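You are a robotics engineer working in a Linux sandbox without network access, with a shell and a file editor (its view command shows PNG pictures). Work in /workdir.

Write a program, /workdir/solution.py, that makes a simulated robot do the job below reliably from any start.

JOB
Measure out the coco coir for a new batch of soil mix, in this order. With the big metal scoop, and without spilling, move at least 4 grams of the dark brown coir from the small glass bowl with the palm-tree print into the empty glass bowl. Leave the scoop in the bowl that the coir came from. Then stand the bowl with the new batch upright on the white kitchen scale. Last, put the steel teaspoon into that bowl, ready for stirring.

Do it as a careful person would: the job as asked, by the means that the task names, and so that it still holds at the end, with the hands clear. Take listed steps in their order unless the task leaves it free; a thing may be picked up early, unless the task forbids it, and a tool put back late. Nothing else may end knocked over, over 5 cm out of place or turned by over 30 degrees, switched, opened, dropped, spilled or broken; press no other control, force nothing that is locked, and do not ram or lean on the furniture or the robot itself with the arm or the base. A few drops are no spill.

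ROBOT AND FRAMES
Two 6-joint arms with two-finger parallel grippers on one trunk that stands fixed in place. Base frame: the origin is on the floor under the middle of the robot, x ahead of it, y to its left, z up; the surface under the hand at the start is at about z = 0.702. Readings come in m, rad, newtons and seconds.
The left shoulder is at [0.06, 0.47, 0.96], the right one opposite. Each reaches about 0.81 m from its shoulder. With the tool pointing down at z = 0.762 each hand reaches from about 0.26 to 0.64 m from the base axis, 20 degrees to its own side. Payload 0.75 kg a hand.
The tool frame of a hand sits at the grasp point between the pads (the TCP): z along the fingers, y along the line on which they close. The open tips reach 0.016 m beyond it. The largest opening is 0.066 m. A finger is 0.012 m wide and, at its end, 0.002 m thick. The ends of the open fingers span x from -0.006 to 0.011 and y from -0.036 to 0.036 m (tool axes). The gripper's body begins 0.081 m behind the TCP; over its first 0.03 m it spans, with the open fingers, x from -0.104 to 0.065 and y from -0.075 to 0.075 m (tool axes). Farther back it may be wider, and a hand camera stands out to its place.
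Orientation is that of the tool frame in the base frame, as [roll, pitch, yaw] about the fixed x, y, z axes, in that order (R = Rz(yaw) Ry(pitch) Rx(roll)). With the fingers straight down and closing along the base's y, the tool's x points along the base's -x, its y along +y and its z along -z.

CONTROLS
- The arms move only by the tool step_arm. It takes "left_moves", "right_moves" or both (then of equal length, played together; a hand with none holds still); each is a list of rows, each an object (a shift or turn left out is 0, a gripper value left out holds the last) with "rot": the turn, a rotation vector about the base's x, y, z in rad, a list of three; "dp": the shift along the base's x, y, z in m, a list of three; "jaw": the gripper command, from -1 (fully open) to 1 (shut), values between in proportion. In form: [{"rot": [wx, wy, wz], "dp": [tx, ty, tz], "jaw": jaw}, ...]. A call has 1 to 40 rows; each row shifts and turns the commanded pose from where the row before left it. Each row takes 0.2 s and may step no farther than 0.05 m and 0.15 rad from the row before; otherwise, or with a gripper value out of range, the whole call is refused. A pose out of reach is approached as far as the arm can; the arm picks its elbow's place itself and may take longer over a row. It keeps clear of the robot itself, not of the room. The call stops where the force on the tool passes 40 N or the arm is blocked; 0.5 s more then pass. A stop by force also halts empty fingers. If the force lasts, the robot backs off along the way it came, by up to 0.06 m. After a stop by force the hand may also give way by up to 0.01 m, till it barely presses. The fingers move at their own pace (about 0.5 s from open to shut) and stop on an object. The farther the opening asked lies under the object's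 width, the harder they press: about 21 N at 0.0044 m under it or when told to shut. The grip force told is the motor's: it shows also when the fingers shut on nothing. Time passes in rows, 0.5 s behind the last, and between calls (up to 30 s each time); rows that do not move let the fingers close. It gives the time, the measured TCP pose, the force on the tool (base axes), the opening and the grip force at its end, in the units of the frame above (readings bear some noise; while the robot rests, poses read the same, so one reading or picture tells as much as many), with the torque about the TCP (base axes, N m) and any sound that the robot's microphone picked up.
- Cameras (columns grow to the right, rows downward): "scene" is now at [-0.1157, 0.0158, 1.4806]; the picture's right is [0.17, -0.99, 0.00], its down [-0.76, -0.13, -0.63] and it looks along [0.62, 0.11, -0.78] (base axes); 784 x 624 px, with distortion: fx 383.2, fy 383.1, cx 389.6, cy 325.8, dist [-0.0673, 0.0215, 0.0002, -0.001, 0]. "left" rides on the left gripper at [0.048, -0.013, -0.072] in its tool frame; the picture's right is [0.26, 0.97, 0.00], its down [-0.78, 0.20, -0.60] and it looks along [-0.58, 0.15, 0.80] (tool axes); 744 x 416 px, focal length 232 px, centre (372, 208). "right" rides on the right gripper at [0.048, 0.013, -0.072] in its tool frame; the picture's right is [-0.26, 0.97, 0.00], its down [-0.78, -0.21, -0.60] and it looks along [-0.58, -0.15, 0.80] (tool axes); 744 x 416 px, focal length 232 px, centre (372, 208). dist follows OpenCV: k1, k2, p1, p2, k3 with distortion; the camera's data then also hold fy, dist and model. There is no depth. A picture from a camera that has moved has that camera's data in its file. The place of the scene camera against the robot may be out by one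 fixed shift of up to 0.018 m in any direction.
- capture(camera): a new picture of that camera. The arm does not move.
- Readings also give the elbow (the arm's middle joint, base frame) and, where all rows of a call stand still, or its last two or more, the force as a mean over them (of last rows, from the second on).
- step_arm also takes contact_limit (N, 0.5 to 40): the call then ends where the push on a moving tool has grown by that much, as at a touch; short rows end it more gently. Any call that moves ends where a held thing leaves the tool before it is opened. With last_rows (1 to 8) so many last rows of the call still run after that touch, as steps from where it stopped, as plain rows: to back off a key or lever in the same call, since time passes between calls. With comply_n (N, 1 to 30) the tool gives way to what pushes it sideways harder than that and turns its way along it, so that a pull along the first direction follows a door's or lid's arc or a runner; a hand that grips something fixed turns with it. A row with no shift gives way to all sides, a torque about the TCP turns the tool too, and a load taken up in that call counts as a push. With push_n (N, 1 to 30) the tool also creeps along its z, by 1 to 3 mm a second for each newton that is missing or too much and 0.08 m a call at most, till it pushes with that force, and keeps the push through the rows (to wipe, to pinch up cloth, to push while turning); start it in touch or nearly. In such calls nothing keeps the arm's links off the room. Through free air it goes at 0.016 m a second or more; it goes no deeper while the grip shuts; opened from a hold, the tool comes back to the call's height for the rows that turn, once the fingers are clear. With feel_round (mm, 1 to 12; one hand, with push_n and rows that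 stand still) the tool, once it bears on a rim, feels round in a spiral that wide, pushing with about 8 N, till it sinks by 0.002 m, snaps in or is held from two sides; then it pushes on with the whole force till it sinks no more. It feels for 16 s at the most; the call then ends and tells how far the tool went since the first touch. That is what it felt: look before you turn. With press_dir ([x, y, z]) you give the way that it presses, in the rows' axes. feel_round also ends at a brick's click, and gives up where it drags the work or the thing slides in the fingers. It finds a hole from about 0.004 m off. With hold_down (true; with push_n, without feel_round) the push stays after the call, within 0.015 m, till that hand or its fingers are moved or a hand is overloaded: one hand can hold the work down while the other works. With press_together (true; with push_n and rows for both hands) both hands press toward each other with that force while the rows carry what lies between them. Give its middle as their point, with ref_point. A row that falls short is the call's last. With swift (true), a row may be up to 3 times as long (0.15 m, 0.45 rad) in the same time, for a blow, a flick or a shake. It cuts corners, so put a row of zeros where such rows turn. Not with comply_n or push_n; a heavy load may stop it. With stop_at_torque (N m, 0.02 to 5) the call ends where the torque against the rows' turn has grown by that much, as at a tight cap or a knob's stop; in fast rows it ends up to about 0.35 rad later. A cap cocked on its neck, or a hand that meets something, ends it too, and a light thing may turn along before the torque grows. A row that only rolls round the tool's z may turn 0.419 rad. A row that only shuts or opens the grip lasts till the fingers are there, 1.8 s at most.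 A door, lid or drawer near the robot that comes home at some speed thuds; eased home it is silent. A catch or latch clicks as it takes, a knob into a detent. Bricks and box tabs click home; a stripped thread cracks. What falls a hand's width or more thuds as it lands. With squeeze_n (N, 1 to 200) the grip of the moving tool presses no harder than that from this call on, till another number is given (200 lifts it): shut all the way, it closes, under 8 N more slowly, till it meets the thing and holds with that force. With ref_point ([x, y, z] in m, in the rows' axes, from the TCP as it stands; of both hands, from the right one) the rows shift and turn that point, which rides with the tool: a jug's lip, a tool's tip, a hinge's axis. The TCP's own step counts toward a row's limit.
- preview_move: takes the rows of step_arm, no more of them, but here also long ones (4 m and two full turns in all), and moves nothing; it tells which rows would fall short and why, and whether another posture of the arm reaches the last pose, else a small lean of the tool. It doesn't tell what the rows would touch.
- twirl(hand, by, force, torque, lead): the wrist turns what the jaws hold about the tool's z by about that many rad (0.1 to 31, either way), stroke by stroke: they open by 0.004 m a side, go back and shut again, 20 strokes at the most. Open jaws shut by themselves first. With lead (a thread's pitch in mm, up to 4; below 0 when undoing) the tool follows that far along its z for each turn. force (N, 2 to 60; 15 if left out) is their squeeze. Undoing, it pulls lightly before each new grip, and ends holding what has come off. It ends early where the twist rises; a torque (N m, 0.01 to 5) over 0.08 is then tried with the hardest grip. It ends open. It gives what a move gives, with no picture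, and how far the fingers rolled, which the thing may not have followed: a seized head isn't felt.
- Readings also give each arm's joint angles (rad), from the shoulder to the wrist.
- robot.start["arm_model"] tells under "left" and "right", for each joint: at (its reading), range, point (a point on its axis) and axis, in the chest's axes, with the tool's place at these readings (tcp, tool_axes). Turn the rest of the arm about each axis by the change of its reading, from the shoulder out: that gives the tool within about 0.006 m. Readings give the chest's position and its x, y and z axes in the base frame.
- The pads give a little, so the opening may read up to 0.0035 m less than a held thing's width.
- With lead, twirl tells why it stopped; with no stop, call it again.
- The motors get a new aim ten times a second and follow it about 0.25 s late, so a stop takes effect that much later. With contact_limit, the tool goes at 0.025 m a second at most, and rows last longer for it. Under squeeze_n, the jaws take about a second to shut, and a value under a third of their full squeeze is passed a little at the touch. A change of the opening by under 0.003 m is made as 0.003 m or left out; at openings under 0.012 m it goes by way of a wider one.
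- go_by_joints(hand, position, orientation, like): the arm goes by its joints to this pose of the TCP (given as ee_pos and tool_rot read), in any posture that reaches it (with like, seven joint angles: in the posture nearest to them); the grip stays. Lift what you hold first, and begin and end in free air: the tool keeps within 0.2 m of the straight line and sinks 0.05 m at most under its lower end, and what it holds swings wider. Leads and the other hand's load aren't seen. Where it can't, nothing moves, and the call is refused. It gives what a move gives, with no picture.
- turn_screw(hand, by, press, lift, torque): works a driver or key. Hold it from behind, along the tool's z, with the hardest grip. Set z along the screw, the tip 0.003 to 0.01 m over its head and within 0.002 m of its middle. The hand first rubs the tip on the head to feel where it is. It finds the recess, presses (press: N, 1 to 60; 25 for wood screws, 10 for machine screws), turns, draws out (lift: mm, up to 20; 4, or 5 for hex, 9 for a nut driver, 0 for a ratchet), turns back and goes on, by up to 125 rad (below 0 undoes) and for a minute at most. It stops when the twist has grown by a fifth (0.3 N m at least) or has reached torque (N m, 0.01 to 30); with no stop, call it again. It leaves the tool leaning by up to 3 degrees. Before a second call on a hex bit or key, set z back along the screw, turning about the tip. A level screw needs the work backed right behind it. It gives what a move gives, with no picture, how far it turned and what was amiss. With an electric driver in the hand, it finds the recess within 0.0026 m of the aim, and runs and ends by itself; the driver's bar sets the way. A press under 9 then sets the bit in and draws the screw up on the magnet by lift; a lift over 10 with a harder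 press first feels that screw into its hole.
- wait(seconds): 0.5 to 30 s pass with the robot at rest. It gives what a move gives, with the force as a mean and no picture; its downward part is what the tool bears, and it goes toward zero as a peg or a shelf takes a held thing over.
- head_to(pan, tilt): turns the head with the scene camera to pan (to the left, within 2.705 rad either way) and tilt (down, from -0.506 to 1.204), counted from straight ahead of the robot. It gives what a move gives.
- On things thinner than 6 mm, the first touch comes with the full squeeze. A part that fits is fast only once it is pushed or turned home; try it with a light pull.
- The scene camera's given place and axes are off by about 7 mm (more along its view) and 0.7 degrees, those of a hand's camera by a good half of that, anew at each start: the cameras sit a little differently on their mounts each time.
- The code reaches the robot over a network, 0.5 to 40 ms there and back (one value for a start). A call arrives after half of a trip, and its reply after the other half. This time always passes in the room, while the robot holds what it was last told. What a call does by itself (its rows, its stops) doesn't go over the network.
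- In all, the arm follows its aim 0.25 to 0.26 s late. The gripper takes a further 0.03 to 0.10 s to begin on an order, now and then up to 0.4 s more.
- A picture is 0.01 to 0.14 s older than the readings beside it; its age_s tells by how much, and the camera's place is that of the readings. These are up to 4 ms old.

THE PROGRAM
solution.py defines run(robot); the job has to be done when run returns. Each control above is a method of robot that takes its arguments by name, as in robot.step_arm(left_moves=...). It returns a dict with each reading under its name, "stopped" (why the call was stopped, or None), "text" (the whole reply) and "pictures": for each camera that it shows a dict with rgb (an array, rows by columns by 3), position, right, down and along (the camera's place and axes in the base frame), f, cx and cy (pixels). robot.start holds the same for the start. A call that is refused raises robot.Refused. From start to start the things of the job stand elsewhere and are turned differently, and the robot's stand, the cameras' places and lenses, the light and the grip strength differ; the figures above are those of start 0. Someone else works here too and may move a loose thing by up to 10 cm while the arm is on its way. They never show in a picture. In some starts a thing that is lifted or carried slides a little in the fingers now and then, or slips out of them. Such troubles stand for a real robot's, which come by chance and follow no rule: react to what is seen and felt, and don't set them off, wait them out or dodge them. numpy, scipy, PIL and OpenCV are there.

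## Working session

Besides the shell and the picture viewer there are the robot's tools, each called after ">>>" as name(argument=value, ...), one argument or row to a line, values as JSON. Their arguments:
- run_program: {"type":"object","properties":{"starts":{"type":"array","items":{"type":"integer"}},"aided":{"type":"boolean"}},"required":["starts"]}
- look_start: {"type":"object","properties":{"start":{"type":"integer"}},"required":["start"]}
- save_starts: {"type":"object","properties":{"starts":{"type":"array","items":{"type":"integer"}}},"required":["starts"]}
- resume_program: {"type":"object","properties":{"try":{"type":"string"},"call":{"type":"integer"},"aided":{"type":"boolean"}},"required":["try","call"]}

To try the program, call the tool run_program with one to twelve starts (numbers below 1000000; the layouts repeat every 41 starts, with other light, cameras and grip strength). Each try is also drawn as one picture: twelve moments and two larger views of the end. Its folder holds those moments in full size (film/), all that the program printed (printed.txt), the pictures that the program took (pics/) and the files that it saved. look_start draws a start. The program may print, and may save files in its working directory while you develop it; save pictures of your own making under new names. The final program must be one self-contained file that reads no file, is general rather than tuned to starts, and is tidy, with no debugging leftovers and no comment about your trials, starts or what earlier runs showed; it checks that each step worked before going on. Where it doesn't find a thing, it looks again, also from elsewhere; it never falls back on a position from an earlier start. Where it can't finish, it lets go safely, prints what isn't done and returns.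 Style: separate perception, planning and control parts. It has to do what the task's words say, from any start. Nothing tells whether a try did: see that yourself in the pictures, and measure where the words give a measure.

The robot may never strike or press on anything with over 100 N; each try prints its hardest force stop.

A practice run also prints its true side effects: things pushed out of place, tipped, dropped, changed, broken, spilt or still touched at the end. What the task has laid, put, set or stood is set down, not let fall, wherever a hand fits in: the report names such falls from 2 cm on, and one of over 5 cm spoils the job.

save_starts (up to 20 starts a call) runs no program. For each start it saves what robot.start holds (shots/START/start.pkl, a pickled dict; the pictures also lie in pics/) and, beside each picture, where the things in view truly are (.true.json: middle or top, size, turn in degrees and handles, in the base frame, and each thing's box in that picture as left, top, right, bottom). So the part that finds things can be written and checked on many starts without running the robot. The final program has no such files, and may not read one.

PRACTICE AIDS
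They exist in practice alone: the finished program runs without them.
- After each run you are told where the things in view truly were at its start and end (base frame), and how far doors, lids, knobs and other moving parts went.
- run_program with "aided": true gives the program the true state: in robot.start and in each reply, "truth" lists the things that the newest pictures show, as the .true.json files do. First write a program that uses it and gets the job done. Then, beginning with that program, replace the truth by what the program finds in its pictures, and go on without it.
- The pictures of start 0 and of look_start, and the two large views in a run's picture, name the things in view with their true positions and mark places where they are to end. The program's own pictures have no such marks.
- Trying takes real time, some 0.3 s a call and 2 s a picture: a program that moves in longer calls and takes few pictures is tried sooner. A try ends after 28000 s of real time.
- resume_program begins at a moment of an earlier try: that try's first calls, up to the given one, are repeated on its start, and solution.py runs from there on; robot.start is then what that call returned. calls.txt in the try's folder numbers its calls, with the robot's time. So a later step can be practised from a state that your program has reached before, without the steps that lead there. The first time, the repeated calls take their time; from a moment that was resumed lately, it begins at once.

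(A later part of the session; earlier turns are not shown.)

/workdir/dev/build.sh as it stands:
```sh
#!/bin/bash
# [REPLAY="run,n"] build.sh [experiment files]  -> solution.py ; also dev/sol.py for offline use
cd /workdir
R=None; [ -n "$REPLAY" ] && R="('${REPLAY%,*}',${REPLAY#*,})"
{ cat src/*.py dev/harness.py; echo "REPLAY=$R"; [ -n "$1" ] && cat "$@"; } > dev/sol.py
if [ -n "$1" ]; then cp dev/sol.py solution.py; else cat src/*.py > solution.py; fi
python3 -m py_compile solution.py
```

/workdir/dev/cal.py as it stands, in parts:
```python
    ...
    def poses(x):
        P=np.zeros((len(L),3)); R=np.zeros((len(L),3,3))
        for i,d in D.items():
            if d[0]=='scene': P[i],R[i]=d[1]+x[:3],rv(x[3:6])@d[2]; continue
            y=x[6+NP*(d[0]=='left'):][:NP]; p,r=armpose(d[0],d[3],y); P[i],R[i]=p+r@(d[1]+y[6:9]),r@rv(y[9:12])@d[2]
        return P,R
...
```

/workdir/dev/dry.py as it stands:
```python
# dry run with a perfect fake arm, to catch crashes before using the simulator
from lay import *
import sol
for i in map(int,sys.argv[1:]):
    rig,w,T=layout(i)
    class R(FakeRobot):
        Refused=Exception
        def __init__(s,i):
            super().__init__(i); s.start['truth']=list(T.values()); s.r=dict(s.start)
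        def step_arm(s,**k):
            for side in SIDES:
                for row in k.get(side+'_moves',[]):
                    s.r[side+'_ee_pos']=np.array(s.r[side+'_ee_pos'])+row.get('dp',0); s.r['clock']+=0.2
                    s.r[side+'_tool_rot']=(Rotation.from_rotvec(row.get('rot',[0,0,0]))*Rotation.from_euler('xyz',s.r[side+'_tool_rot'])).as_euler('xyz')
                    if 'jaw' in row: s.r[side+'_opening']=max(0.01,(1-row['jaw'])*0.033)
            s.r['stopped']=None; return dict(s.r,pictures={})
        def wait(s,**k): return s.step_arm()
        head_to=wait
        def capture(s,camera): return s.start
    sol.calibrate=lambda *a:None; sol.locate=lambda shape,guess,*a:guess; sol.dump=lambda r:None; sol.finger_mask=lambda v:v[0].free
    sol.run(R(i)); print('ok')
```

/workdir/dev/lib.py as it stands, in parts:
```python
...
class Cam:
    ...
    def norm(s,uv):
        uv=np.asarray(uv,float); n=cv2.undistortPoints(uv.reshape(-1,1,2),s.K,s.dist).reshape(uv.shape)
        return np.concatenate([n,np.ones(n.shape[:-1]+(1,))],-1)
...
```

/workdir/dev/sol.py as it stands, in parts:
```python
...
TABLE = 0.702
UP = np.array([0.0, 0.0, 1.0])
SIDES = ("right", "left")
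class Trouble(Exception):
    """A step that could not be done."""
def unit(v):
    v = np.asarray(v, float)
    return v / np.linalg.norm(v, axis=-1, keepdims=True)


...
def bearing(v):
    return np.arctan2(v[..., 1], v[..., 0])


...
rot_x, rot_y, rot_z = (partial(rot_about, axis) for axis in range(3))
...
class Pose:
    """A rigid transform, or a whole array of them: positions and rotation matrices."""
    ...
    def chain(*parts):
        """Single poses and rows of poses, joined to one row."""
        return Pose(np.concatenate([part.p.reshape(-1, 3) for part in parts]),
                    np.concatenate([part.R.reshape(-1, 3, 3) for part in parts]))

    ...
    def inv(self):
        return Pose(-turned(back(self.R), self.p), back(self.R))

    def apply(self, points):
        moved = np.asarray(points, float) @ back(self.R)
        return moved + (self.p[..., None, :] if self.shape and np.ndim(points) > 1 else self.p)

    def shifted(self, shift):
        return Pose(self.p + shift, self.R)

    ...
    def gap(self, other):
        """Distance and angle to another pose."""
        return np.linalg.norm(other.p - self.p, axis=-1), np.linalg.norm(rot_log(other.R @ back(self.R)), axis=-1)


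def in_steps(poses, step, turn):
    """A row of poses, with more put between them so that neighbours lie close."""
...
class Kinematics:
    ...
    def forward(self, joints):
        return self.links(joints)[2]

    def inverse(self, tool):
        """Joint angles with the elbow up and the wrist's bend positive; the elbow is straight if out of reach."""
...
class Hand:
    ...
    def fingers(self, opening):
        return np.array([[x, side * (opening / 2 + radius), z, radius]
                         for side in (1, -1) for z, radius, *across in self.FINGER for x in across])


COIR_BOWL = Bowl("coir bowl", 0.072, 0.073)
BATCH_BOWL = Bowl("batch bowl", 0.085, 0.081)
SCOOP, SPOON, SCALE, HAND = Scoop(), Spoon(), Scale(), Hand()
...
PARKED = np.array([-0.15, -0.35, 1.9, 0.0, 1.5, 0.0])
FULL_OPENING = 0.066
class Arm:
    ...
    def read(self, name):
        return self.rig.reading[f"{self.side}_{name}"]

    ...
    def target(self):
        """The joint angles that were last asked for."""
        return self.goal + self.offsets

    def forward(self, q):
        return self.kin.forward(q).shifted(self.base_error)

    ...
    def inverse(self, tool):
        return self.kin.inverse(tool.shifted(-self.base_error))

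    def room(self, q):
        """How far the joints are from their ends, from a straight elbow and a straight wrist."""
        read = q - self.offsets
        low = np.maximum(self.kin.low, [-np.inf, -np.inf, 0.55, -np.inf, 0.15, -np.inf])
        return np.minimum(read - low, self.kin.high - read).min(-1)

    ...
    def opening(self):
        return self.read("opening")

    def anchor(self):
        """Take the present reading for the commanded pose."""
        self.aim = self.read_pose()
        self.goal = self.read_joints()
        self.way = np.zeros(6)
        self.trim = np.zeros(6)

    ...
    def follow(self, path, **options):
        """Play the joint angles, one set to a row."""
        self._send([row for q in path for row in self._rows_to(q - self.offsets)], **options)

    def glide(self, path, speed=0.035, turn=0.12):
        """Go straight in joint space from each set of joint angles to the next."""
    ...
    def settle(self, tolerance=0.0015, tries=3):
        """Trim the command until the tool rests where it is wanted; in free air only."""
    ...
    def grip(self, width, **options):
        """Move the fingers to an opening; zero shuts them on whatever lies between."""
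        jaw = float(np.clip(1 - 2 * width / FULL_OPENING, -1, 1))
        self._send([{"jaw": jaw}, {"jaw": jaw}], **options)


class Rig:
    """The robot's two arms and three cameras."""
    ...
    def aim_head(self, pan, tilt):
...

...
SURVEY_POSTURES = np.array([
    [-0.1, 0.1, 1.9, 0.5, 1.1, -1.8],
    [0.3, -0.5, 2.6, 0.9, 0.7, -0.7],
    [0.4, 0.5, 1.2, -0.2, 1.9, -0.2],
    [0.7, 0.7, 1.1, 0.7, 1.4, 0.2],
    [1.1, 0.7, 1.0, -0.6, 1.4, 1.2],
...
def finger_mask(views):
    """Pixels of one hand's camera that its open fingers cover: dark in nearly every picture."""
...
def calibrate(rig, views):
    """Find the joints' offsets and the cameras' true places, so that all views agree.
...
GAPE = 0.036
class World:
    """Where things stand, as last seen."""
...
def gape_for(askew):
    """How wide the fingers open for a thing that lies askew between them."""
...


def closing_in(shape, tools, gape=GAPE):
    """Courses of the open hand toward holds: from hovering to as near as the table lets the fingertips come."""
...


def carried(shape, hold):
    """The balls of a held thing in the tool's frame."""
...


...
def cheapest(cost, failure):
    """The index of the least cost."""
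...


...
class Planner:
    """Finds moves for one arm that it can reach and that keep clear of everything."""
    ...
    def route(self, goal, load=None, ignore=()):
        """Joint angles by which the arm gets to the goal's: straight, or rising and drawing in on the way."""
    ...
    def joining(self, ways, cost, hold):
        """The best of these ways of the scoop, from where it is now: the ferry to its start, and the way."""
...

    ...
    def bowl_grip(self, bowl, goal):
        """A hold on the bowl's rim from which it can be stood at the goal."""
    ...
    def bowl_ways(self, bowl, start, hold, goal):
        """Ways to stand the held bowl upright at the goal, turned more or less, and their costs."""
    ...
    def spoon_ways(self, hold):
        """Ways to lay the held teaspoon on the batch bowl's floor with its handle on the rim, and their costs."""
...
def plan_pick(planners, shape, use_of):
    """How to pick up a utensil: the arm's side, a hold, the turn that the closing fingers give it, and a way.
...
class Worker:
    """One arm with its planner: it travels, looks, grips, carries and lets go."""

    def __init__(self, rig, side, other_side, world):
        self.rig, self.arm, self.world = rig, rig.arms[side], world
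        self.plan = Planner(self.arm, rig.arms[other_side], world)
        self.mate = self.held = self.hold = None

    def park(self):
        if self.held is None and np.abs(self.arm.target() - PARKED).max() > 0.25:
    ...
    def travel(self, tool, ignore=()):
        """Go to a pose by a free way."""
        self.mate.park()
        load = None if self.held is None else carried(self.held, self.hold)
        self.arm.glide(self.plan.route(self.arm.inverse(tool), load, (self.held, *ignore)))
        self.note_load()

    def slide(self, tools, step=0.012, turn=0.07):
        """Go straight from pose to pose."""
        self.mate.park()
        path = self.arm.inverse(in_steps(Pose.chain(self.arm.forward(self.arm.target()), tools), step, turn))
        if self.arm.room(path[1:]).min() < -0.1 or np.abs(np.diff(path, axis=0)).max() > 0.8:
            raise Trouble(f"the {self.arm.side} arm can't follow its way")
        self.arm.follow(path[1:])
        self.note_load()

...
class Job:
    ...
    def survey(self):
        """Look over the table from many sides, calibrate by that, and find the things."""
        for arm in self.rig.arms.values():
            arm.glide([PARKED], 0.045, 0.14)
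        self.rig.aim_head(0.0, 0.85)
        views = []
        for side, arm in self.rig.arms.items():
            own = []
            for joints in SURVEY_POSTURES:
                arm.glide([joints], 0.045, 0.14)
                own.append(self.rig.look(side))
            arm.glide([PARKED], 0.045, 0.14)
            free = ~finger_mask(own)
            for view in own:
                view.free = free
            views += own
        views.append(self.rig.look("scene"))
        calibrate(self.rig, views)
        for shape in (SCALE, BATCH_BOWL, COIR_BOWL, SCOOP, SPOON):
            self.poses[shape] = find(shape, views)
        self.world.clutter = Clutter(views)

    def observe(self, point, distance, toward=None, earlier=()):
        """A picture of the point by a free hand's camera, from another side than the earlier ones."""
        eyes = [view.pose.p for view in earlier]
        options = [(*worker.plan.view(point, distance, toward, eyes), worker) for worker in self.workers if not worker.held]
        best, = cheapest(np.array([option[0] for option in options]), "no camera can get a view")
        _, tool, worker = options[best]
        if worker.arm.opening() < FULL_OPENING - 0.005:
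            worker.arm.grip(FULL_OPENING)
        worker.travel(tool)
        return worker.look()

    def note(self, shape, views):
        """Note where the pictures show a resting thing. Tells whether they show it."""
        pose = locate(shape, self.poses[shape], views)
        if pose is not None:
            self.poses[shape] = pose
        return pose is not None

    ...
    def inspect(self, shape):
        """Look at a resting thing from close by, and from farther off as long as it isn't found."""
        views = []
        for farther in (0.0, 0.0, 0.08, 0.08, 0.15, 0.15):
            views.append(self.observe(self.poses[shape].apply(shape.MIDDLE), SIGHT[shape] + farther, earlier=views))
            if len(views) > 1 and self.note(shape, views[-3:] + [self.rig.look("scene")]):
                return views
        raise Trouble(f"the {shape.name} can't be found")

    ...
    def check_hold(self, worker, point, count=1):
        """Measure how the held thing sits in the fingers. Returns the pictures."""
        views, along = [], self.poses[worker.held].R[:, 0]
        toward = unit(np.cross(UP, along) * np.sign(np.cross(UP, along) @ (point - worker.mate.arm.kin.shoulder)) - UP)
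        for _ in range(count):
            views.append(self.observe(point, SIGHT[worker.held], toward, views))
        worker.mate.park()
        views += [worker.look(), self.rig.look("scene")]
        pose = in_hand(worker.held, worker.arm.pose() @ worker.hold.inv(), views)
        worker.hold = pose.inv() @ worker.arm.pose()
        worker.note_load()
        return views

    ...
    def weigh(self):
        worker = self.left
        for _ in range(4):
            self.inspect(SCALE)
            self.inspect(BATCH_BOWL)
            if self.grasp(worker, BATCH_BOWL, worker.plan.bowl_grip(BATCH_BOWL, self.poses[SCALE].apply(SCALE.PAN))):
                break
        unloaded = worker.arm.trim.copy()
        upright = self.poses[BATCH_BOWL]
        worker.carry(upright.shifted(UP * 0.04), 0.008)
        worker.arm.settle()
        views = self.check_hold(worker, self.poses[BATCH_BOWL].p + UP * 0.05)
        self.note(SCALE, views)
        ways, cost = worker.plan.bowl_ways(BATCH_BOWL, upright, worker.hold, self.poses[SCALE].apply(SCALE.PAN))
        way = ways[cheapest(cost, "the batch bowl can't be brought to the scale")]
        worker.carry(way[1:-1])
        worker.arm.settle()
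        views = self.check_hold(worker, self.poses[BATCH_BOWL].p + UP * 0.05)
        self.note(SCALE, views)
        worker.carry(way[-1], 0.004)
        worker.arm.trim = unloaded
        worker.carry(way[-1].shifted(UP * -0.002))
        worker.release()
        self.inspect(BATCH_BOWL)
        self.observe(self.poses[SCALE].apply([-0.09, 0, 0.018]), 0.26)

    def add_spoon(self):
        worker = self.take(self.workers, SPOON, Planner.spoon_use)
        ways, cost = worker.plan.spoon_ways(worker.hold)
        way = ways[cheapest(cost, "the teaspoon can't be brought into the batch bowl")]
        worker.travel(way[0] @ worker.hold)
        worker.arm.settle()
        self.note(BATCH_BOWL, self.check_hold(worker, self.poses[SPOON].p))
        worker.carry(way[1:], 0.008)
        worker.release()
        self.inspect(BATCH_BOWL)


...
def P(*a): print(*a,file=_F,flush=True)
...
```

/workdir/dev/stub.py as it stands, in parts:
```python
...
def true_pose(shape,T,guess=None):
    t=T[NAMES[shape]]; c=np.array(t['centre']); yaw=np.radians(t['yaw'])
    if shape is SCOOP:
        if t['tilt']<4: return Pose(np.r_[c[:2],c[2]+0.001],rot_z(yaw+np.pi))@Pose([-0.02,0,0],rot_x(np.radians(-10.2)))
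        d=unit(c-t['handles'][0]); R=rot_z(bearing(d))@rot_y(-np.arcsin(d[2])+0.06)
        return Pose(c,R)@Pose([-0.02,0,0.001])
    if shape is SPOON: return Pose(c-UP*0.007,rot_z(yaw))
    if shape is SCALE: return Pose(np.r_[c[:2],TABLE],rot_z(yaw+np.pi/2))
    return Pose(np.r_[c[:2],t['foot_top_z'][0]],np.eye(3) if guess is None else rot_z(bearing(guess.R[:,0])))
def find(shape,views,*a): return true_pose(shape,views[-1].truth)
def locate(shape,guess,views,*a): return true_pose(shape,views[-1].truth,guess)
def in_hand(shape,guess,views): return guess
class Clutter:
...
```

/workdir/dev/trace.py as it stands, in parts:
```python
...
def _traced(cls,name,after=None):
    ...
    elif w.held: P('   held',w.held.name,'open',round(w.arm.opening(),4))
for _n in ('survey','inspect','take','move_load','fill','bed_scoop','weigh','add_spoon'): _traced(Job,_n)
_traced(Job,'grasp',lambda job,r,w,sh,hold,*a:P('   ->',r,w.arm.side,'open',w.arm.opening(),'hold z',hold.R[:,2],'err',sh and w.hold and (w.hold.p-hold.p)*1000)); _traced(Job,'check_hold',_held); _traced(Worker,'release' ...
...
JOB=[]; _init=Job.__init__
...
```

```bash
cd /workdir; cat > src/60_job.py <<'E'


# =============================================================================
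# The job
# =============================================================================

SIGHT = {SCOOP: 0.24, SPOON: 0.22, COIR_BOWL: 0.25, BATCH_BOWL: 0.27, SCALE: 0.32}
GRIPPED = {SCOOP: (0.009, 0.026), BATCH_BOWL: (0.001, 0.012), SPOON: (0.001, 0.012)}
GRAMS_ASKED = 4.0
ROUNDS = 12


class Worker:
    """One arm with its planner: it travels, looks, grips, carries and lets go."""

    def __init__(self, rig, side, other_side, world):
        self.rig, self.arm, self.world = rig, rig.arms[side], world
        self.plan = Planner(self.arm, rig.arms[other_side], world)
        self.mate = self.held = self.hold = self.origin = None

    def park(self):
        if self.held is None and np.abs(self.arm.target() - PARKED).max() > 0.25:
            self.arm.glide(self.plan.route(PARKED))

    def travel(self, tool):
        """Go to a pose by a free way."""
        self.mate.park()
        load = None if self.held is None else carried(self.held, self.hold)
        self.arm.glide(self.plan.route(self.arm.inverse(tool), load, (self.held,)))
        self.note_load()

    def slide(self, tools, step=0.012, turn=0.07):
        """Go straight from pose to pose."""
        self.mate.park()
        path = self.arm.inverse(in_steps(Pose.chain(self.arm.forward(self.arm.target()), tools), step, turn))
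        if self.arm.room(path[1:]).min() < -0.1 or np.abs(np.diff(path, axis=0)).max() > 0.8:
            raise Trouble(f"the {self.arm.side} arm can't follow its way")
        self.arm.follow(path[1:])
        self.note_load()

    def carry(self, poses, step=0.012, turn=0.07):
        self.slide(poses @ self.hold, step, turn)

    def grips(self):
        """Whether the fingers stand as far apart as the held thing is thick."""
        by_wall = self.held is SCOOP and self.hold.p[0] > 0
        least, most = (-1, 0.008) if by_wall else GRIPPED[self.held]
        return least <= self.arm.opening() <= most

    def note_load(self):
        if self.held is not None:
            self.world.poses[self.held] = self.arm.pose() @ self.hold.inv()
            if not self.grips():
                raise Trouble(f"the {self.held.name} isn't in the fingers")

    def look(self):
        return self.rig.look(self.arm.side)

    def release(self):
        shape, self.held = self.held, None
        self.arm.grip(0.8 * GAPE)
        self.slide(closing_in(shape, self.arm.forward(self.arm.target()))[0])

    def withdraw(self):
        """After a mishap: let go of what isn't gripped any more, and rise clear of the work."""
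        self.arm.anchor()
        if self.held is not None and not self.grips():
            self.held = None
        if self.held is None and self.arm.opening() < 0.7 * GAPE:
            self.arm.grip(GAPE)
        tool = self.arm.pose()
        lowest = tool.p if self.held is None else (tool @ self.hold.inv()).apply(self.held.MIDDLE)
        if lowest[2] < TABLE + 0.12 and self.held is not BATCH_BOWL:
            clear = tool if self.held else tool.shifted(-0.02 * tool.R[:, 2])
            self.slide(Pose.chain(clear, clear.shifted(UP * min(TABLE + 0.13 - lowest[2], 0.08))))

    def put_back(self):
        """Set the held thing down where it was taken from."""
        self.travel(self.origin.shifted(UP * 0.04) @ self.hold)
        self.carry(self.origin, 0.005)
        self.release()


class Job:
    """The steps in their order. Each looks first, tells whether its result is there, and else works toward it."""

    def __init__(self, robot):
        self.rig, self.world = Rig(robot), World()
        self.poses = self.world.poses
        self.right, self.left = self.workers = [Worker(self.rig, *sides, self.world) for sides in (SIDES, SIDES[::-1])]
        self.right.mate, self.left.mate = self.left, self.right
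        self.loads = 0

    # ---- Looking

    def survey(self):
        """Look over the table from many sides, calibrate by that, and find the things."""
        for arm in self.rig.arms.values():
            arm.glide([PARKED], 0.045, 0.14)
        self.rig.aim_head(0.0, 0.85)
        views = []
        for side, arm in self.rig.arms.items():
            own = []
            for joints in SURVEY_POSTURES:
                arm.glide([joints], 0.045, 0.14)
                own.append(self.rig.look(side))
            arm.glide([PARKED], 0.045, 0.14)
            free = ~finger_mask(own)
            for view in own:
                view.free = free
            views += own
        views.append(self.rig.look("scene"))
        calibrate(self.rig, views)
        for shape in (SCALE, BATCH_BOWL, COIR_BOWL, SCOOP, SPOON):
            self.poses[shape] = find(shape, views)
        self.world.clutter = Clutter(views)
        return True

    def observe(self, point, distance, toward=None, earlier=()):
        """A picture of the point by a free hand's camera, from another side than the earlier ones."""
        eyes = [view.pose.p for view in earlier]
        options = [(*worker.plan.view(point, distance, toward, eyes), worker) for worker in self.workers if not worker.held]
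        best, = cheapest(np.array([option[0] for option in options]), "no camera can get a view")
        _, tool, worker = options[best]
        worker.travel(tool)
        if worker.arm.opening() < FULL_OPENING - 0.005:
            worker.arm.grip(FULL_OPENING)
        return worker.look()

    def note(self, shape, views):
        """Note where the pictures show a resting thing. Tells whether they show it."""
        pose = locate(shape, self.poses[shape], views)
        if pose is not None:
            self.poses[shape] = pose
        return pose is not None

    def inspect(self, shape):
        """Look at a resting thing from close by, and from farther off as long as it isn't found."""
        views = []
        for farther in (0.0, 0.0, 0.08, 0.08, 0.15, 0.15):
            views.append(self.observe(self.poses[shape].apply(shape.MIDDLE), SIGHT[shape] + farther, earlier=views))
            if len(views) > 1 and self.note(shape, views[-3:] + [self.rig.look("scene")]):
                return views
        raise Trouble(f"the {shape.name} can't be found")

    def stayed(self, shape, views):
        """Whether a thing is about where it was last seen."""
        before = self.poses[shape]
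        if not self.note(shape, views):
            self.inspect(shape)
        distance, angle = before.gap(self.poses[shape])
        return distance < 0.012 and angle < 0.2

    def check_hold(self, worker):
        """Measure how the held thing sits in the fingers. Returns the pictures."""
        shape, views = worker.held, []
        if shape is not BATCH_BOWL:
            point, aside = self.poses[shape].apply(shape.MIDDLE + [0.04, 0, 0]), np.cross(UP, self.poses[shape].R[:, 0])
            toward = unit(aside * np.sign(aside @ (point - worker.mate.arm.kin.shoulder)) - UP)
            views.append(self.observe(point, SIGHT[shape], toward))
            worker.mate.park()
        views += [worker.look(), self.rig.look("scene")]
        pose = in_hand(shape, worker.arm.pose() @ worker.hold.inv(), views)
        worker.hold = pose.inv() @ worker.arm.pose()
        worker.note_load()
        return views

    def lies_in(self, shape, bowl):
        """Whether a utensil's working end lies down in a bowl."""
        tip = self.poses[bowl].inv().apply(self.poses[shape].apply(shape.TIP))
        return np.hypot(*tip[:2]) < bowl.radius and tip[2] < 0.7 * bowl.height

    def grams_in_batch(self):
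        view = self.observe(self.poses[BATCH_BOWL].p, SIGHT[BATCH_BOWL])
        self.stayed(BATCH_BOWL, [view, self.rig.look("scene")])
        return coir_grams(self.poses[BATCH_BOWL], view)

    # ---- Handling

    def grasp(self, worker, shape, hold, askew=Pose()):
        """Close in on a thing and grip it, unless it has been moved meanwhile."""
        gape = gape_for(askew)
        worker.arm.grip(gape)
        worker.travel(closing_in(shape, self.poses[shape] @ askew @ hold, gape)[0])
        worker.arm.settle()
        hovering = worker.arm.target()
        if not self.stayed(shape, [worker.look(), self.rig.look("scene")]) or (hovering != worker.arm.target()).any():
            raise Trouble(f"the {shape.name} isn't where it was")
        course = closing_in(shape, self.poses[shape] @ askew @ hold, gape)
        worker.slide(course[1])
        worker.arm.settle()
        worker.slide(course[2], 0.008)
        worker.arm.grip(0.0)
        worker.origin = self.poses[shape] @ askew
        worker.held, worker.hold = shape, worker.origin.inv() @ worker.arm.pose()
        worker.note_load()

    def take(self, workers, shape, use_of):
        """Pick up a utensil with a hold that serves for its use, or else lay it where such a hold can be had."""
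        side, hold, askew, way = plan_pick([worker.plan for worker in workers], shape, use_of)
        worker = self.workers[SIDES.index(side)]
        self.grasp(worker, shape, hold, askew)
        if way is None:
            worker.carry(worker.origin.shifted(UP * 0.03))
        else:
            worker.carry(way[1:-1])
            worker.arm.settle()
            worker.carry(way[-1], 0.008)
            worker.release()

    def line_up(self, worker, target, approach):
        """Approach a target till it and the hold are seen to be as planned. Returns the rest of the way."""
        for _ in range(4):
            way = approach()
            worker.arm.settle()
            hold, way = worker.hold, self.poses[target].inv() @ way
            if self.stayed(target, self.check_hold(worker)) and hold.gap(worker.hold)[1] < 0.2:
                way = self.poses[target] @ way
                worker.carry(way[0], 0.008, 0.04)
                worker.arm.settle()
                return way[1:]
        raise Trouble(f"the {worker.held.name} can't be lined up with the {target.name}")

    def poise(self, ways_of):
        """Bring the scoop over a bowl, to the start of the best of its ways there; level, once it is in use."""
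        worker = self.right
        ways, cost = ways_of(worker.hold)
        if self.poses[SCOOP].apply(SCOOP.LOAD)[2] > TABLE + 0.1:
            ferry, way = worker.plan.joining(ways, cost, worker.hold)
            worker.carry(ferry[1:], 0.008, 0.04)
        else:
            way = ways[cheapest(cost, "the scoop can't be brought over the bowl")]
            worker.travel(way[0] @ worker.hold)
        return way

    def move_load(self):
        """One stroke through the coir, one pour, and back over the coir bowl."""
        worker = self.right
        stroke = self.line_up(worker, COIR_BOWL, partial(self.poise, worker.plan.strokes))
        worker.carry(stroke[:5], 0.01, 0.07)
        worker.carry(stroke[5:], 0.005, 0.04)
        self.stayed(BATCH_BOWL, [worker.look(), self.rig.look("scene")])
        pour = self.line_up(worker, BATCH_BOWL, partial(self.poise, worker.plan.pours))
        poised = self.poses[SCOOP]
        self.loads += 1
        worker.carry(pour, 0.006, 0.05)
        self.rig.robot.wait(seconds=1.0)
        worker.carry(Pose.chain(pour[::-1], poised), 0.012, 0.1)
        self.poise(worker.plan.strokes)

    def bring_bowl(self):
        """Carry the batch bowl, upright, to just over the scale's pan."""
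        worker, held = self.left, self.poses[BATCH_BOWL]
        upright = Pose(held.p, rot_z(bearing(held.R[:, 0])))
        ways, cost = worker.plan.bowl_ways(BATCH_BOWL, upright, worker.hold, self.poses[SCALE].apply(SCALE.PAN))
        way = ways[cheapest(cost, "the batch bowl can't be brought to the scale")]
        worker.carry(way[1:-1])
        return way[-2:]

    def bring_spoon(self, worker):
        ways, cost = worker.plan.spoon_ways(worker.hold)
        way = ways[cheapest(cost, "the teaspoon can't be brought into the batch bowl")]
        worker.travel(way[0] @ worker.hold)
        return way

    # ---- The steps

    def fill(self):
        if self.loads and self.grams_in_batch() > GRAMS_ASKED * (2.0 if self.loads < 4 else 1.4):
            return True
        if not self.right.held:
            self.inspect(SCOOP)
            self.take([self.right], SCOOP, Planner.scoop_use)
        if self.right.held:
            self.move_load()
        return False

    def leave_scoop(self):
        worker = self.right
        if not worker.held:
            self.note(COIR_BOWL, self.inspect(SCOOP))
            if self.lies_in(SCOOP, COIR_BOWL):
                return True
            self.take([worker], SCOOP, Planner.scoop_use)
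        if worker.held:
            worker.carry(self.line_up(worker, COIR_BOWL, partial(self.poise, worker.plan.beddings)), 0.007, 0.06)
            worker.release()
        return False

    def weigh(self):
        worker = self.left
        if not worker.held:
            self.stayed(SCALE, self.inspect(BATCH_BOWL))
            pan = self.poses[SCALE].apply(SCALE.PAN)
            if np.linalg.norm(self.poses[BATCH_BOWL].p - pan) < 0.025:
                return True
            self.grasp(worker, BATCH_BOWL, worker.plan.bowl_grip(BATCH_BOWL, pan))
            worker.carry(worker.origin.shifted(UP * 0.04), 0.008)
            worker.arm.settle()
        self.note(SCALE, self.check_hold(worker))
        standing = self.line_up(worker, SCALE, self.bring_bowl)[-1]
        worker.carry(standing, 0.004)
        worker.arm.trim = np.zeros(6)
        worker.carry(standing.shifted(UP * -0.002))
        worker.release()
        return False

    def add_spoon(self):
        if not any(worker.held for worker in self.workers):
            self.note(BATCH_BOWL, self.inspect(SPOON))
            if self.lies_in(SPOON, BATCH_BOWL):
                return True
            self.take(self.workers, SPOON, Planner.spoon_use)
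        for worker in self.workers:
            if worker.held:
                worker.carry(self.line_up(worker, BATCH_BOWL, partial(self.bring_spoon, worker)), 0.008)
                worker.release()
        return False

    def attempt(self, action):
        """The action's result, or the trouble that it ran into."""
        try:
            return action()
        except (Trouble, self.rig.robot.Refused) as trouble:
            return trouble

    def achieve(self, step):
        """Work at a step till its result is seen. Returns what kept it from being done, if anything."""
        problem = "its result isn't seen"
        for _ in range(ROUNDS):
            outcome = self.attempt(step)
            if outcome is True:
                return None
            if outcome:
                problem = outcome
                for worker in self.workers:
                    self.attempt(worker.withdraw)
        return problem

    def work(self):
        steps = [("finding the things", self.survey), ("moving the coir into the empty bowl", self.fill),
                 ("leaving the scoop in the coir bowl", self.leave_scoop),
                 ("standing the batch on the scale", self.weigh), ("putting the teaspoon in", self.add_spoon)]
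        for k, (_, step) in enumerate(steps):
            problem = self.achieve(step)
            if problem:
                print(f"Stopped, since {problem}. Not done: {'; '.join(name for name, _ in steps[k:])}.")
                break
        for worker in self.workers:
            if worker.held:
                self.attempt(worker.put_back)
            self.attempt(worker.park)


def run(robot):
    Job(robot).work()
E
python3 - <<'E'
s=open('/workdir/dev/trace.py').read()
s=s.replace("for _n in ('survey','inspect','take','move_load','fill','bed_scoop','weigh','add_spoon'): _traced(Job,_n)","""for _n in ('survey','inspect','take','move_load','fill','leave_scoop','weigh','add_spoon'): _traced(Job,_n)
_traced(Job,'grams_in_batch',lambda job,r:P('   grams',r))
_attempt=Job.attempt
def _att(s,a):
    r=_attempt(s,a)
    if isinstance(r,Exception): P('   TROUBLE',s.rig.robot.n,r); print('T:',s.rig.robot.n,str(r)[:70])
    return r
Job.attempt=_att""")
open('/workdir/dev/trace.py','w').write(s)
s=open('/workdir/dev/stub.py').read()
s+='''def coir_grams(pose,view): return 5*JOB[0].loads
'''
s=s.replace("    if shape is SPOON: return","""    if shape is SPOON and t['tilt']>10 and t.get('handles'):
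        d=unit(c-t['handles'][0]); return Pose(c,rot_z(bearing(d))@rot_y(-np.arcsin(d[2])))@Pose([0,0,-0.007])
    if shape is SPOON: return""")
open('/workdir/dev/stub.py','w').write(s)
E
export OMP_NUM_THREADS=1 OPENBLAS_NUM_THREADS=1; dev/build.sh dev/stub.py dev/trace.py; python3 - <<'E'
import pickle
D=pickle.load(open('/workdir/runs/013_start8/log.pkl','rb'))
for t in D['calls'][-1][2].get('truth') or D['calls'][-2][2].get('truth'): print(t)
print(D['calls'][-1][2]['text'][:600])
E
cd dev; timeout 300 python3 dry.py 0 2>&1 | grep -v "held\|inspect\|check_hold" | head -50
```

```text
{'name': 'flour scoop', 'centre': [0.358, -0.186, 0.79], 'size': [0.219, 0.075, 0.041], 'yaw': -149.0, 'tilt': 36, 'foot_top_z': [0.708, 0.872], 'handles': [[0.316, -0.214, 0.831]]}
{'name': 'small palm-print bowl', 'centre': [0.411, -0.17, 0.738], 'size': [0.144, 0.144, 0.073], 'yaw': -90.0, 'tilt': 0, 'foot_top_z': [0.702, 0.775]}
{'name': 'medium palm-print bowl', 'centre': [0.289, 0.186, 0.76], 'size': [0.17, 0.17, 0.081], 'yaw': -87.0, 'tilt': 0, 'foot_top_z': [0.72, 0.801]}
{'name': 'kitchen scale pan', 'top': [0.288, 0.19, 0.72], 'size': [0.146, 0.14], 'yaw': -90.0}
{'name': 'teaspoon', 'centre': [0.28, 0.197, 0.759], 'size': [0.14, 0.029, 0.014], 'yaw': -40.0, 'tilt': 29, 'foot_top_z': [0.718, 0.8], 'handles': [[0.267, 0.208, 0.768]]}
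{'name': 'small nursery pot', 'centre': [0.445, -0.37, 0.744], 'size': [0.095, 0.095, 0.085], 'yaw': -90.0, 'tilt': 0, 'foot_top_z': [0.702, 0.787]}
{'name': 'plain glass tumbler', 'centre': [0.465, 0.375, 0.745], 'size': [0.073, 0.071, 0.085], 'yaw': -20.0, 'tilt': 0, 'foot_top_z': [0.702, 0.787]}
{'name': 'wooden spoon', 'centre': [0.2, -0.65, 0.71], 'size': [0.299, 0.048, 0.016], 'yaw': -90.0, 'tilt': 0, 'foot_top_z': [0.702, 0.718], 'handles': [[0.2, -0.591, 0.708]]}
{'name': 'measuring jug', 'centre': [0.45, -0.8, 0.774], 'size': [0.173, 0.12, 0.145], 'yaw': -70.0, 'tilt': 0, 'foot_top_z': [0.702, 0.847], 'handles': [[0.477, -0.876, 0.782]]}
{'name': 'palm-print tumbler', 'centre': [0.59, 0.385, 0.745], 'size': [0.073, 0.071, 0.085], 'yaw': 0.0, 'tilt': 0, 'foot_top_z': [0.702, 0.787]}
clock: 477.5
left_ee_pos: [0.3342, 0.511, 1.0717]
left_tool_rot: [-3.14, 0.091, -3.046]
left_contact_force: [0.4, -0.5, -8.9]
left_ft_torque: [0.01, -0.35, 0.03]
left_opening: 0.0659
left_gripper_force: 0.2
left_joint angles: [-0.154, -0.33, 0.0, 1.876, 0.007, 1.504, -0.059]
left_elbow: [0.0201, 0.4641, 1.263]
right_ee_pos: [0.3265, -0.5097, 1.077]
right_tool_rot: [-3.134, 0.106, 2.988]
right_contact_force: [4.3, 0.3, 0.3]
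right_ft_torque: [-0.09, 0.01, 0.02]
right_opening: 0.0656
right_gripper_force: 0.1
right_joint angles: [-0.141, -0.365, 0.0, 1.888, -0.009, 1.513, 0.012]
right_elbow: [0.00
[0 v0 t0] survey
[54 v17 t56] fill
[61 v20 t61] take scoop
[61 v20 t61] grasp scoop
   TROUBLE 75 the scoop isn't in the fingers
T: 75 the scoop isn't in the fingers
[77 v22 t70] fill
[85 v25 t75] take scoop
[85 v25 t75] grasp scoop
   TROUBLE 99 the scoop isn't in the fingers
T: 99 the scoop isn't in the fingers
[101 v27 t84] fill
[109 v30 t89] take scoop
[109 v30 t89] grasp scoop
   TROUBLE 123 the scoop isn't in the fingers
T: 123 the scoop isn't in the fingers
[125 v32 t98] fill
[133 v35 t102] take scoop
[133 v35 t102] grasp scoop
   TROUBLE 147 the scoop isn't in the fingers
T: 147 the scoop isn't in the fingers
[149 v37 t111] fill
[157 v40 t116] take scoop
[157 v40 t116] grasp scoop
   TROUBLE 171 the scoop isn't in the fingers
T: 171 the scoop isn't in the fingers
[173 v42 t125] fill
[181 v45 t130] take scoop
[181 v45 t130] grasp scoop
   TROUBLE 195 the scoop isn't in the fingers
T: 195 the scoop isn't in the fingers
[197 v47 t139] fill
[205 v50 t144] take scoop
[205 v50 t144] grasp scoop
   TROUBLE 219 the scoop isn't in the fingers
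T: 219 the scoop isn't in the fingers
[221 v52 t153] fill
[229 v55 t158] take scoop
[229 v55 t158] grasp scoop
   TROUBLE 243 the scoop isn't in the fingers
T: 243 the scoop isn't in the fingers
[245 v57 t167] fill
[253 v60 t171] take scoop
[253 v60 t171] grasp scoop
   TROUBLE 267 the scoop isn't in the fingers
T: 267 the scoop isn't in the fingers
[269 v62 t180] fill
[277 v65 t185] take scoop
[277 v65 t185] grasp scoop
   TROUBLE 291 the scoop isn't in the fingers
```

```bash
cd /workdir/dev; export OMP_NUM_THREADS=1 OPENBLAS_NUM_THREADS=1; sed -i 's/    sol.run(R(i))/    sol.Worker.grips=lambda s:True; sol.run(R(i))/' dry.py; timeout 300 python3 dry.py 0 29 2>&1 | grep -v "held\|inspect\|check_hold\|release" | cut -c1-150 | head -70
```

```text
[0 v0 t0] survey
[54 v17 t56] fill
[61 v20 t61] take scoop
[61 v20 t61] grasp scoop
   -> None right open 0.01 hold z [ 0.    -0.174 -0.985] err [-0.567 -2.794 -5.536]
[82 v22 t74] fill
[90 v25 t76] take scoop
[90 v25 t76] grasp scoop
   -> None right open 0.01 hold z [ 0.342  0.    -0.94 ] err [ 1.67  -1.074  0.558]
[105 v27 t83] move_load
[146 v35 t146] fill
[146 v35 t146] grams_in_batch
   grams 5
[150 v37 t148] move_load
[192 v45 t212] fill
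[192 v45 t212] grams_in_batch
   grams 10
[196 v47 t214] leave_scoop
[215 v50 t236] leave_scoop
[223 v53 t239] weigh
[231 v56 t246] grasp batch bowl
   -> None left open 0.01 hold z [-0.147 -0.147 -0.978] err [-3.323  0.853 -5.89 ]
[267 v62 t259] weigh
[275 v65 t262] add_spoon
[282 v68 t268] take teaspoon
[282 v68 t268] grasp teaspoon
   -> None left open 0.01 hold z [ 0.454  0.    -0.891] err [-0.619 -1.941 -2.741]
[315 v73 t293] add_spoon
ok
[0 v76 t0] survey
[54 v93 t56] fill
[61 v96 t61] take scoop
[61 v96 t61] grasp scoop
   -> None right open 0.01 hold z [ 0.    -0.174 -0.985] err [ 1.865 -2.417 -4.954]
[82 v98 t73] fill
[90 v101 t75] take scoop
[90 v101 t75] grasp scoop
   -> None right open 0.01 hold z [ 0.342  0.    -0.94 ] err [ 1.239 -2.711  0.5  ]
[105 v103 t86] move_load
[146 v111 t146] fill
[146 v111 t146] grams_in_batch
   grams 5
[150 v113 t149] move_load
[192 v121 t211] fill
[192 v121 t211] grams_in_batch
   grams 10
[196 v123 t214] leave_scoop
[215 v126 t239] leave_scoop
[223 v129 t242] weigh
[231 v132 t249] grasp batch bowl
   -> None left open 0.01 hold z [ 0.    -0.208 -0.978] err [ 0.461 -0.994 -3.39 ]
[267 v138 t264] weigh
[275 v141 t267] add_spoon
[282 v144 t272] take teaspoon
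[282 v144 t272] grasp teaspoon
   -> None right open 0.01 hold z [-0.588  0.14  -0.797] err [ 0.58  -2.182 -0.32 ]
[305 v146 t297] add_spoon
[313 v149 t300] take teaspoon
   TROUBLE 313 the teaspoon can't be picked up where it lies
T: 313 the teaspoon can't be picked up where it lies
[313 v149 t300] add_spoon
[320 v152 t302] take teaspoon
   TROUBLE 320 the teaspoon can't be picked up where it lies
T: 320 the teaspoon can't be picked up where it lies
[320 v152 t302] add_spoon
[327 v155 t303] take teaspoon
   TROUBLE 327 the teaspoon can't be picked up where it lies
T: 327 the teaspoon can't be picked up where it lies
[327 v155 t303] add_spoon
[334 v158 t304] take teaspoon
```

```bash
cd /workdir; dev/build.sh dev/stub.py dev/trace.py
```

```text
(no output)
```

>>> run_program(
  starts=[34,40,1,29,22,7],
  aided=true,
)

```text
start 34: the program ran to its end; ended at 474 s after 300 calls; force stops 0; side effects: none; picture: runs/017_start34/film.png
truly, at the start (base frame, m): flour scoop middle [0.244, -0.133, 0.723], turned 142.0 degrees; small palm-print bowl middle [0.46, -0.07, 0.738], turned -90.0 degrees; medium palm-print bowl middle [0.37, 0.1, 0.742], turned -90.0 degrees; kitchen scale pan top [0.338, 0.29, 0.72], turned -90.0 degrees; teaspoon middle [0.582, 0.116, 0.709], turned -81.0 degrees; kitchen scale middle [0.32, 0.29, 0.711], turned -90.0 degrees; kitchen scale tare button middle [0.234, 0.235, 0.721], slid to -0.0 (shut 0.0, open 0.002); small flamingo bowl middle [0.61, 0.345, 0.738], turned -35.0 degrees; plain glass tumbler middle [0.515, 0.475, 0.745], turned -20.0 degrees; palm-print tumbler middle [0.64, 0.485, 0.745], turned 0.0 degrees; small nursery pot middle [0.495, -0.27, 0.744], turned -90.0 degrees
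truly, at the end (base frame, m): flour scoop middle [0.415, -0.061, 0.787], turned 163.0 degrees; small palm-print bowl middle [0.46, -0.07, 0.738], turned -90.0 degrees; medium palm-print bowl middle [0.325, 0.296, 0.76], turned -99.0 degrees; kitchen scale pan top [0.338, 0.29, 0.72], turned -90.0 degrees; teaspoon middle [0.299, 0.31, 0.768], turned -32.0 degrees; wooden spoon middle [0.25, -0.55, 0.71], turned -90.0 degrees; measuring jug middle [0.5, -0.7, 0.774], turned -70.0 degrees; plain glass tumbler middle [0.515, 0.475, 0.745], turned -20.0 degrees; kitchen scale middle [0.32, 0.29, 0.711], turned -90.0 degrees; small nursery pot middle [0.495, -0.27, 0.744], turned -90.0 degrees
truly, parts that move: kitchen scale tare button slides from 0 (shut) to 2 (open) mm: -0 at the start, -0 to -0 on the way, -0 at the end; plant mister bottle trigger turns from 0 (shut) to 20 (open) degrees: -0 at the start, -0 to -0 on the way, -0 at the end

start 40: the program ran to its end; ended at 581 s after 351 calls; force stops 0; side effects: none; picture: runs/017_start40/film.png
truly, at the start (base frame, m): flour scoop middle [0.232, -0.257, 0.723], turned -122.0 degrees; small palm-print bowl middle [0.41, -0.17, 0.738], turned -90.0 degrees; medium palm-print bowl middle [0.32, 0.0, 0.742], turned -90.0 degrees; kitchen scale pan top [0.288, 0.19, 0.72], turned -90.0 degrees; teaspoon middle [0.54, 0.096, 0.709], turned 178.0 degrees; kitchen scale middle [0.27, 0.19, 0.711], turned -90.0 degrees; small nursery pot middle [0.445, -0.37, 0.744], turned -90.0 degrees; small flamingo bowl middle [0.56, 0.245, 0.738], turned -35.0 degrees; plain glass tumbler middle [0.465, 0.375, 0.745], turned -20.0 degrees; potted climbing plant middle [0.64, -0.32, 0.815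], turned -90.0 degrees
truly, at the end (base frame, m): flour scoop middle [0.391, -0.21, 0.787], turned -105.0 degrees; small palm-print bowl middle [0.41, -0.166, 0.738], turned -91.0 degrees; medium palm-print bowl middle [0.288, 0.186, 0.76], turned -90.0 degrees; kitchen scale pan top [0.288, 0.19, 0.72], turned -90.0 degrees; teaspoon middle [0.275, 0.182, 0.759], turned 23.0 degrees; small nursery pot middle [0.468, -0.363, 0.744], turned -86.0 degrees; plain glass tumbler middle [0.465, 0.375, 0.745], turned -20.0 degrees; wooden spoon middle [0.2, -0.65, 0.71], turned -90.0 degrees; measuring jug middle [0.45, -0.8, 0.774], turned -70.0 degrees
truly, parts that move: kitchen scale tare button slides from 0 (shut) to 2 (open) mm: -0 at the start, -0 to -0 on the way, -0 at the end
T: 101 the right arm stopped: stopped in row 10 (right hand): the held thing 
T: 300 the teaspoon isn't where it was

start 1: the program ran to its end; ended at 385 s after 286 calls; force stops 10, the hardest at 64 N; side effects: none; picture: runs/017_start1/film.png
truly, at the start (base frame, m): flour scoop middle [0.323, -0.315, 0.723], turned -129.0 degrees; small palm-print bowl middle [0.51, -0.22, 0.738], turned -90.0 degrees; medium palm-print bowl middle [0.42, -0.05, 0.742], turned -90.0 degrees; kitchen scale pan top [0.388, 0.14, 0.72], turned -90.0 degrees; teaspoon middle [0.554, -0.057, 0.709], turned 84.0 degrees; kitchen scale tare button middle [0.284, 0.085, 0.721], slid to -0.0 (shut 0.0, open 0.002); kitchen scale middle [0.37, 0.14, 0.711], turned -90.0 degrees; small nursery pot middle [0.545, -0.42, 0.744], turned -90.0 degrees; plain glass tumbler middle [0.565, 0.325, 0.745], turned -20.0 degrees; small flamingo bowl middle [0.66, 0.195, 0.738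], turned -35.0 degrees; potted climbing plant middle [0.74, -0.37, 0.815], turned -90.0 degrees
truly, at the end (base frame, m): flour scoop middle [0.352, -0.173, 0.723], turned -143.0 degrees; small palm-print bowl middle [0.51, -0.22, 0.738], turned -90.0 degrees; medium palm-print bowl middle [0.426, -0.029, 0.742], turned -91.0 degrees; kitchen scale pan top [0.388, 0.14, 0.72], turned -90.0 degrees; teaspoon middle [0.554, -0.057, 0.709], turned 84.0 degrees; small nursery pot middle [0.545, -0.42, 0.744], turned -90.0 degrees; wooden spoon middle [0.3, -0.7, 0.71], turned -90.0 degrees
truly, parts that move: kitchen scale tare button slides from 0 (shut) to 2 (open) mm: -0 at the start, -0 to -0 on the way, -0 at the end
T: 69 the scoop isn't where it was
T: 88 the right arm stopped: stopped in row 4 (right hand): the force on the
T: 107 the right arm stopped: stopped in row 4 (right hand): the force on the
T: 125 the right arm stopped: stopped in row 4 (right hand): the force on the
T: 143 the right arm stopped: stopped in row 4 (right hand): the force on the
T: 161 the right arm stopped: stopped in row 4 (right hand): the force on the
T: 180 the right arm stopped: stopped in row 4 (right hand): the force on the
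T: 200 the right arm stopped: stopped in row 4 (right hand): the force on the
T: 220 the right arm stopped: stopped in row 4 (right hand): the force on the
T: 242 the right arm stopped: stopped in row 4 (right hand): the force on the
T: 262 the right arm stopped: stopped in row 4 (right hand): the force on the
T: 283 the right arm stopped: stopped in row 4 (right hand): the held thing l
Stopped, since the right arm stopped: stopped in row 4 (right hand): the held thing left the tool; the commanded pose is now the measured one. Not done: moving the coir into the empty bowl; leaving the scoop in the coir bowl; standing the batch on the scale; putting the teaspoon in.

start 29: the program ran to its end; ended at 685 s after 367 calls; force stops 0; side effects: none; picture: runs/017_start29/film.png
truly, at the start (base frame, m): flour scoop middle [0.264, -0.185, 0.723], turned 99.0 degrees; small palm-print bowl middle [0.51, -0.17, 0.738], turned -90.0 degrees; medium palm-print bowl middle [0.42, 0.0, 0.742], turned -90.0 degrees; kitchen scale pan top [0.388, 0.19, 0.72], turned -90.0 degrees; teaspoon middle [0.58, -0.019, 0.709], turned -124.0 degrees; kitchen scale tare button middle [0.284, 0.135, 0.721], slid to -0.0 (shut 0.0, open 0.002); kitchen scale middle [0.37, 0.19, 0.711], turned -90.0 degrees; small nursery pot middle [0.545, -0.37, 0.744], turned -90.0 degrees; small flamingo bowl middle [0.66, 0.245, 0.738], turned -35.0 degrees; plain glass tumbler middle [0.565, 0.375, 0.745], turned -20.0 degrees
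truly, at the end (base frame, m): flour scoop middle [0.497, -0.174, 0.786], turned -105.0 degrees; small palm-print bowl middle [0.514, -0.13, 0.738], turned -100.0 degrees; medium palm-print bowl middle [0.375, 0.194, 0.76], turned -97.0 degrees; kitchen scale pan top [0.388, 0.19, 0.72], turned -90.0 degrees; teaspoon middle [0.58, -0.019, 0.709], turned -124.0 degrees; wooden spoon middle [0.3, -0.65, 0.71], turned -90.0 degrees; small nursery pot middle [0.545, -0.37, 0.744], turned -90.0 degrees; plain glass tumbler middle [0.565, 0.375, 0.745], turned -20.0 degrees
truly, parts that move: kitchen scale tare button slides from 0 (shut) to 2 (open) mm: -0 at the start, -0 to -0 on the way, -0 at the end
T: 272 the teaspoon can't be picked up where it lies
T: 281 the teaspoon can't be picked up where it lies
T: 289 the teaspoon can't be picked up where it lies
T: 298 the teaspoon can't be picked up where it lies
T: 306 the teaspoon can't be picked up where it lies
T: 315 the teaspoon can't be picked up where it lies
T: 323 the teaspoon can't be picked up where it lies
T: 332 the teaspoon can't be picked up where it lies
T: 340 the teaspoon can't be picked up where it lies
T: 349 the teaspoon can't be picked up where it lies
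T: 357 the teaspoon can't be picked up where it lies
T: 366 the teaspoon can't be picked up where it lies
Stopped, since the teaspoon can't be picked up where it lies. Not done: putting the teaspoon in.

start 22: the program ran to its end; ended at 454 s after 283 calls; force stops 0; side effects: none; picture: runs/017_start22/film.png
truly, at the start (base frame, m): flour scoop middle [0.309, -0.176, 0.723], turned 78.0 degrees; small palm-print bowl middle [0.51, -0.02, 0.738], turned -90.0 degrees; medium palm-print bowl middle [0.42, 0.15, 0.742], turned -90.0 degrees; kitchen scale pan top [0.388, 0.34, 0.72], turned -90.0 degrees; teaspoon middle [0.622, 0.16, 0.709], turned 56.0 degrees; kitchen scale tare button middle [0.284, 0.285, 0.721], slid to -0.0 (shut 0.0, open 0.002); kitchen scale middle [0.37, 0.34, 0.711], turned -90.0 degrees; small nursery pot middle [0.545, -0.22, 0.744], turned -90.0 degrees; small flamingo bowl middle [0.66, 0.395, 0.738], turned -35.0 degrees; potted climbing plant middle [0.74, -0.17, 0.815], turned -90.0 degrees
truly, at the end (base frame, m): flour scoop middle [0.467, -0.008, 0.787], turned 157.0 degrees; small palm-print bowl middle [0.513, -0.023, 0.738], turned -89.0 degrees; medium palm-print bowl middle [0.381, 0.338, 0.76], turned -95.0 degrees; kitchen scale pan top [0.388, 0.34, 0.72], turned -90.0 degrees; teaspoon middle [0.371, 0.347, 0.76], turned -48.0 degrees; wooden spoon middle [0.3, -0.5, 0.71], turned -90.0 degrees; measuring jug middle [0.55, -0.65, 0.774], turned -70.0 degrees; kitchen scale middle [0.37, 0.34, 0.711], turned -90.0 degrees; plain glass tumbler middle [0.565, 0.525, 0.745], turned -20.0 degrees; kitchen scale tare button middle [0.284, 0.285, 0.721], slid to -0.0 (shut 0.0,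 open 0.002)
truly, parts that move: kitchen scale tare button slides from 0 (shut) to 2 (open) mm: -0 at the start, -0 to -0 on the way, -0 at the end; plant mister bottle trigger turns from 0 (shut) to 20 (open) degrees: -0 at the start, -0 to -0 on the way, -0 at the end; right table drawer slides from 0 (shut) to 300 (open) mm: 0 at the start, 0 to 0 on the way, 0 at the end

start 7: the program ran to its end; ended at 497 s after 307 calls; force stops 0; side effects: none; picture: runs/017_start7/film.png
truly, at the start (base frame, m): flour scoop middle [0.308, -0.189, 0.723], turned 33.0 degrees; small palm-print bowl middle [0.51, -0.12, 0.738], turned -90.0 degrees; medium palm-print bowl middle [0.42, 0.05, 0.742], turned -90.0 degrees; kitchen scale pan top [0.388, 0.24, 0.72], turned -90.0 degrees; teaspoon middle [0.61, 0.09, 0.709], turned -163.0 degrees; kitchen scale tare button middle [0.284, 0.185, 0.721], slid to -0.0 (shut 0.0, open 0.002); kitchen scale middle [0.37, 0.24, 0.711], turned -90.0 degrees; small nursery pot middle [0.545, -0.32, 0.744], turned -90.0 degrees; small flamingo bowl middle [0.66, 0.295, 0.738], turned -35.0 degrees
truly, at the end (base frame, m): flour scoop middle [0.466, -0.097, 0.788], turned 155.0 degrees; small palm-print bowl middle [0.51, -0.12, 0.738], turned -90.0 degrees; medium palm-print bowl middle [0.387, 0.241, 0.76], turned -92.0 degrees; kitchen scale pan top [0.388, 0.24, 0.72], turned -90.0 degrees; teaspoon middle [0.383, 0.252, 0.759], turned -69.0 degrees; wooden spoon middle [0.3, -0.6, 0.71], turned -90.0 degrees; plain glass tumbler middle [0.565, 0.425, 0.745], turned -20.0 degrees; small nursery pot middle [0.545, -0.32, 0.744], turned -90.0 degrees; measuring jug middle [0.55, -0.75,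 0.774], turned -70.0 degrees
truly, parts that move: kitchen scale tare button slides from 0 (shut) to 2 (open) mm: -0 at the start, -0 to -0 on the way, -0 at the end
```

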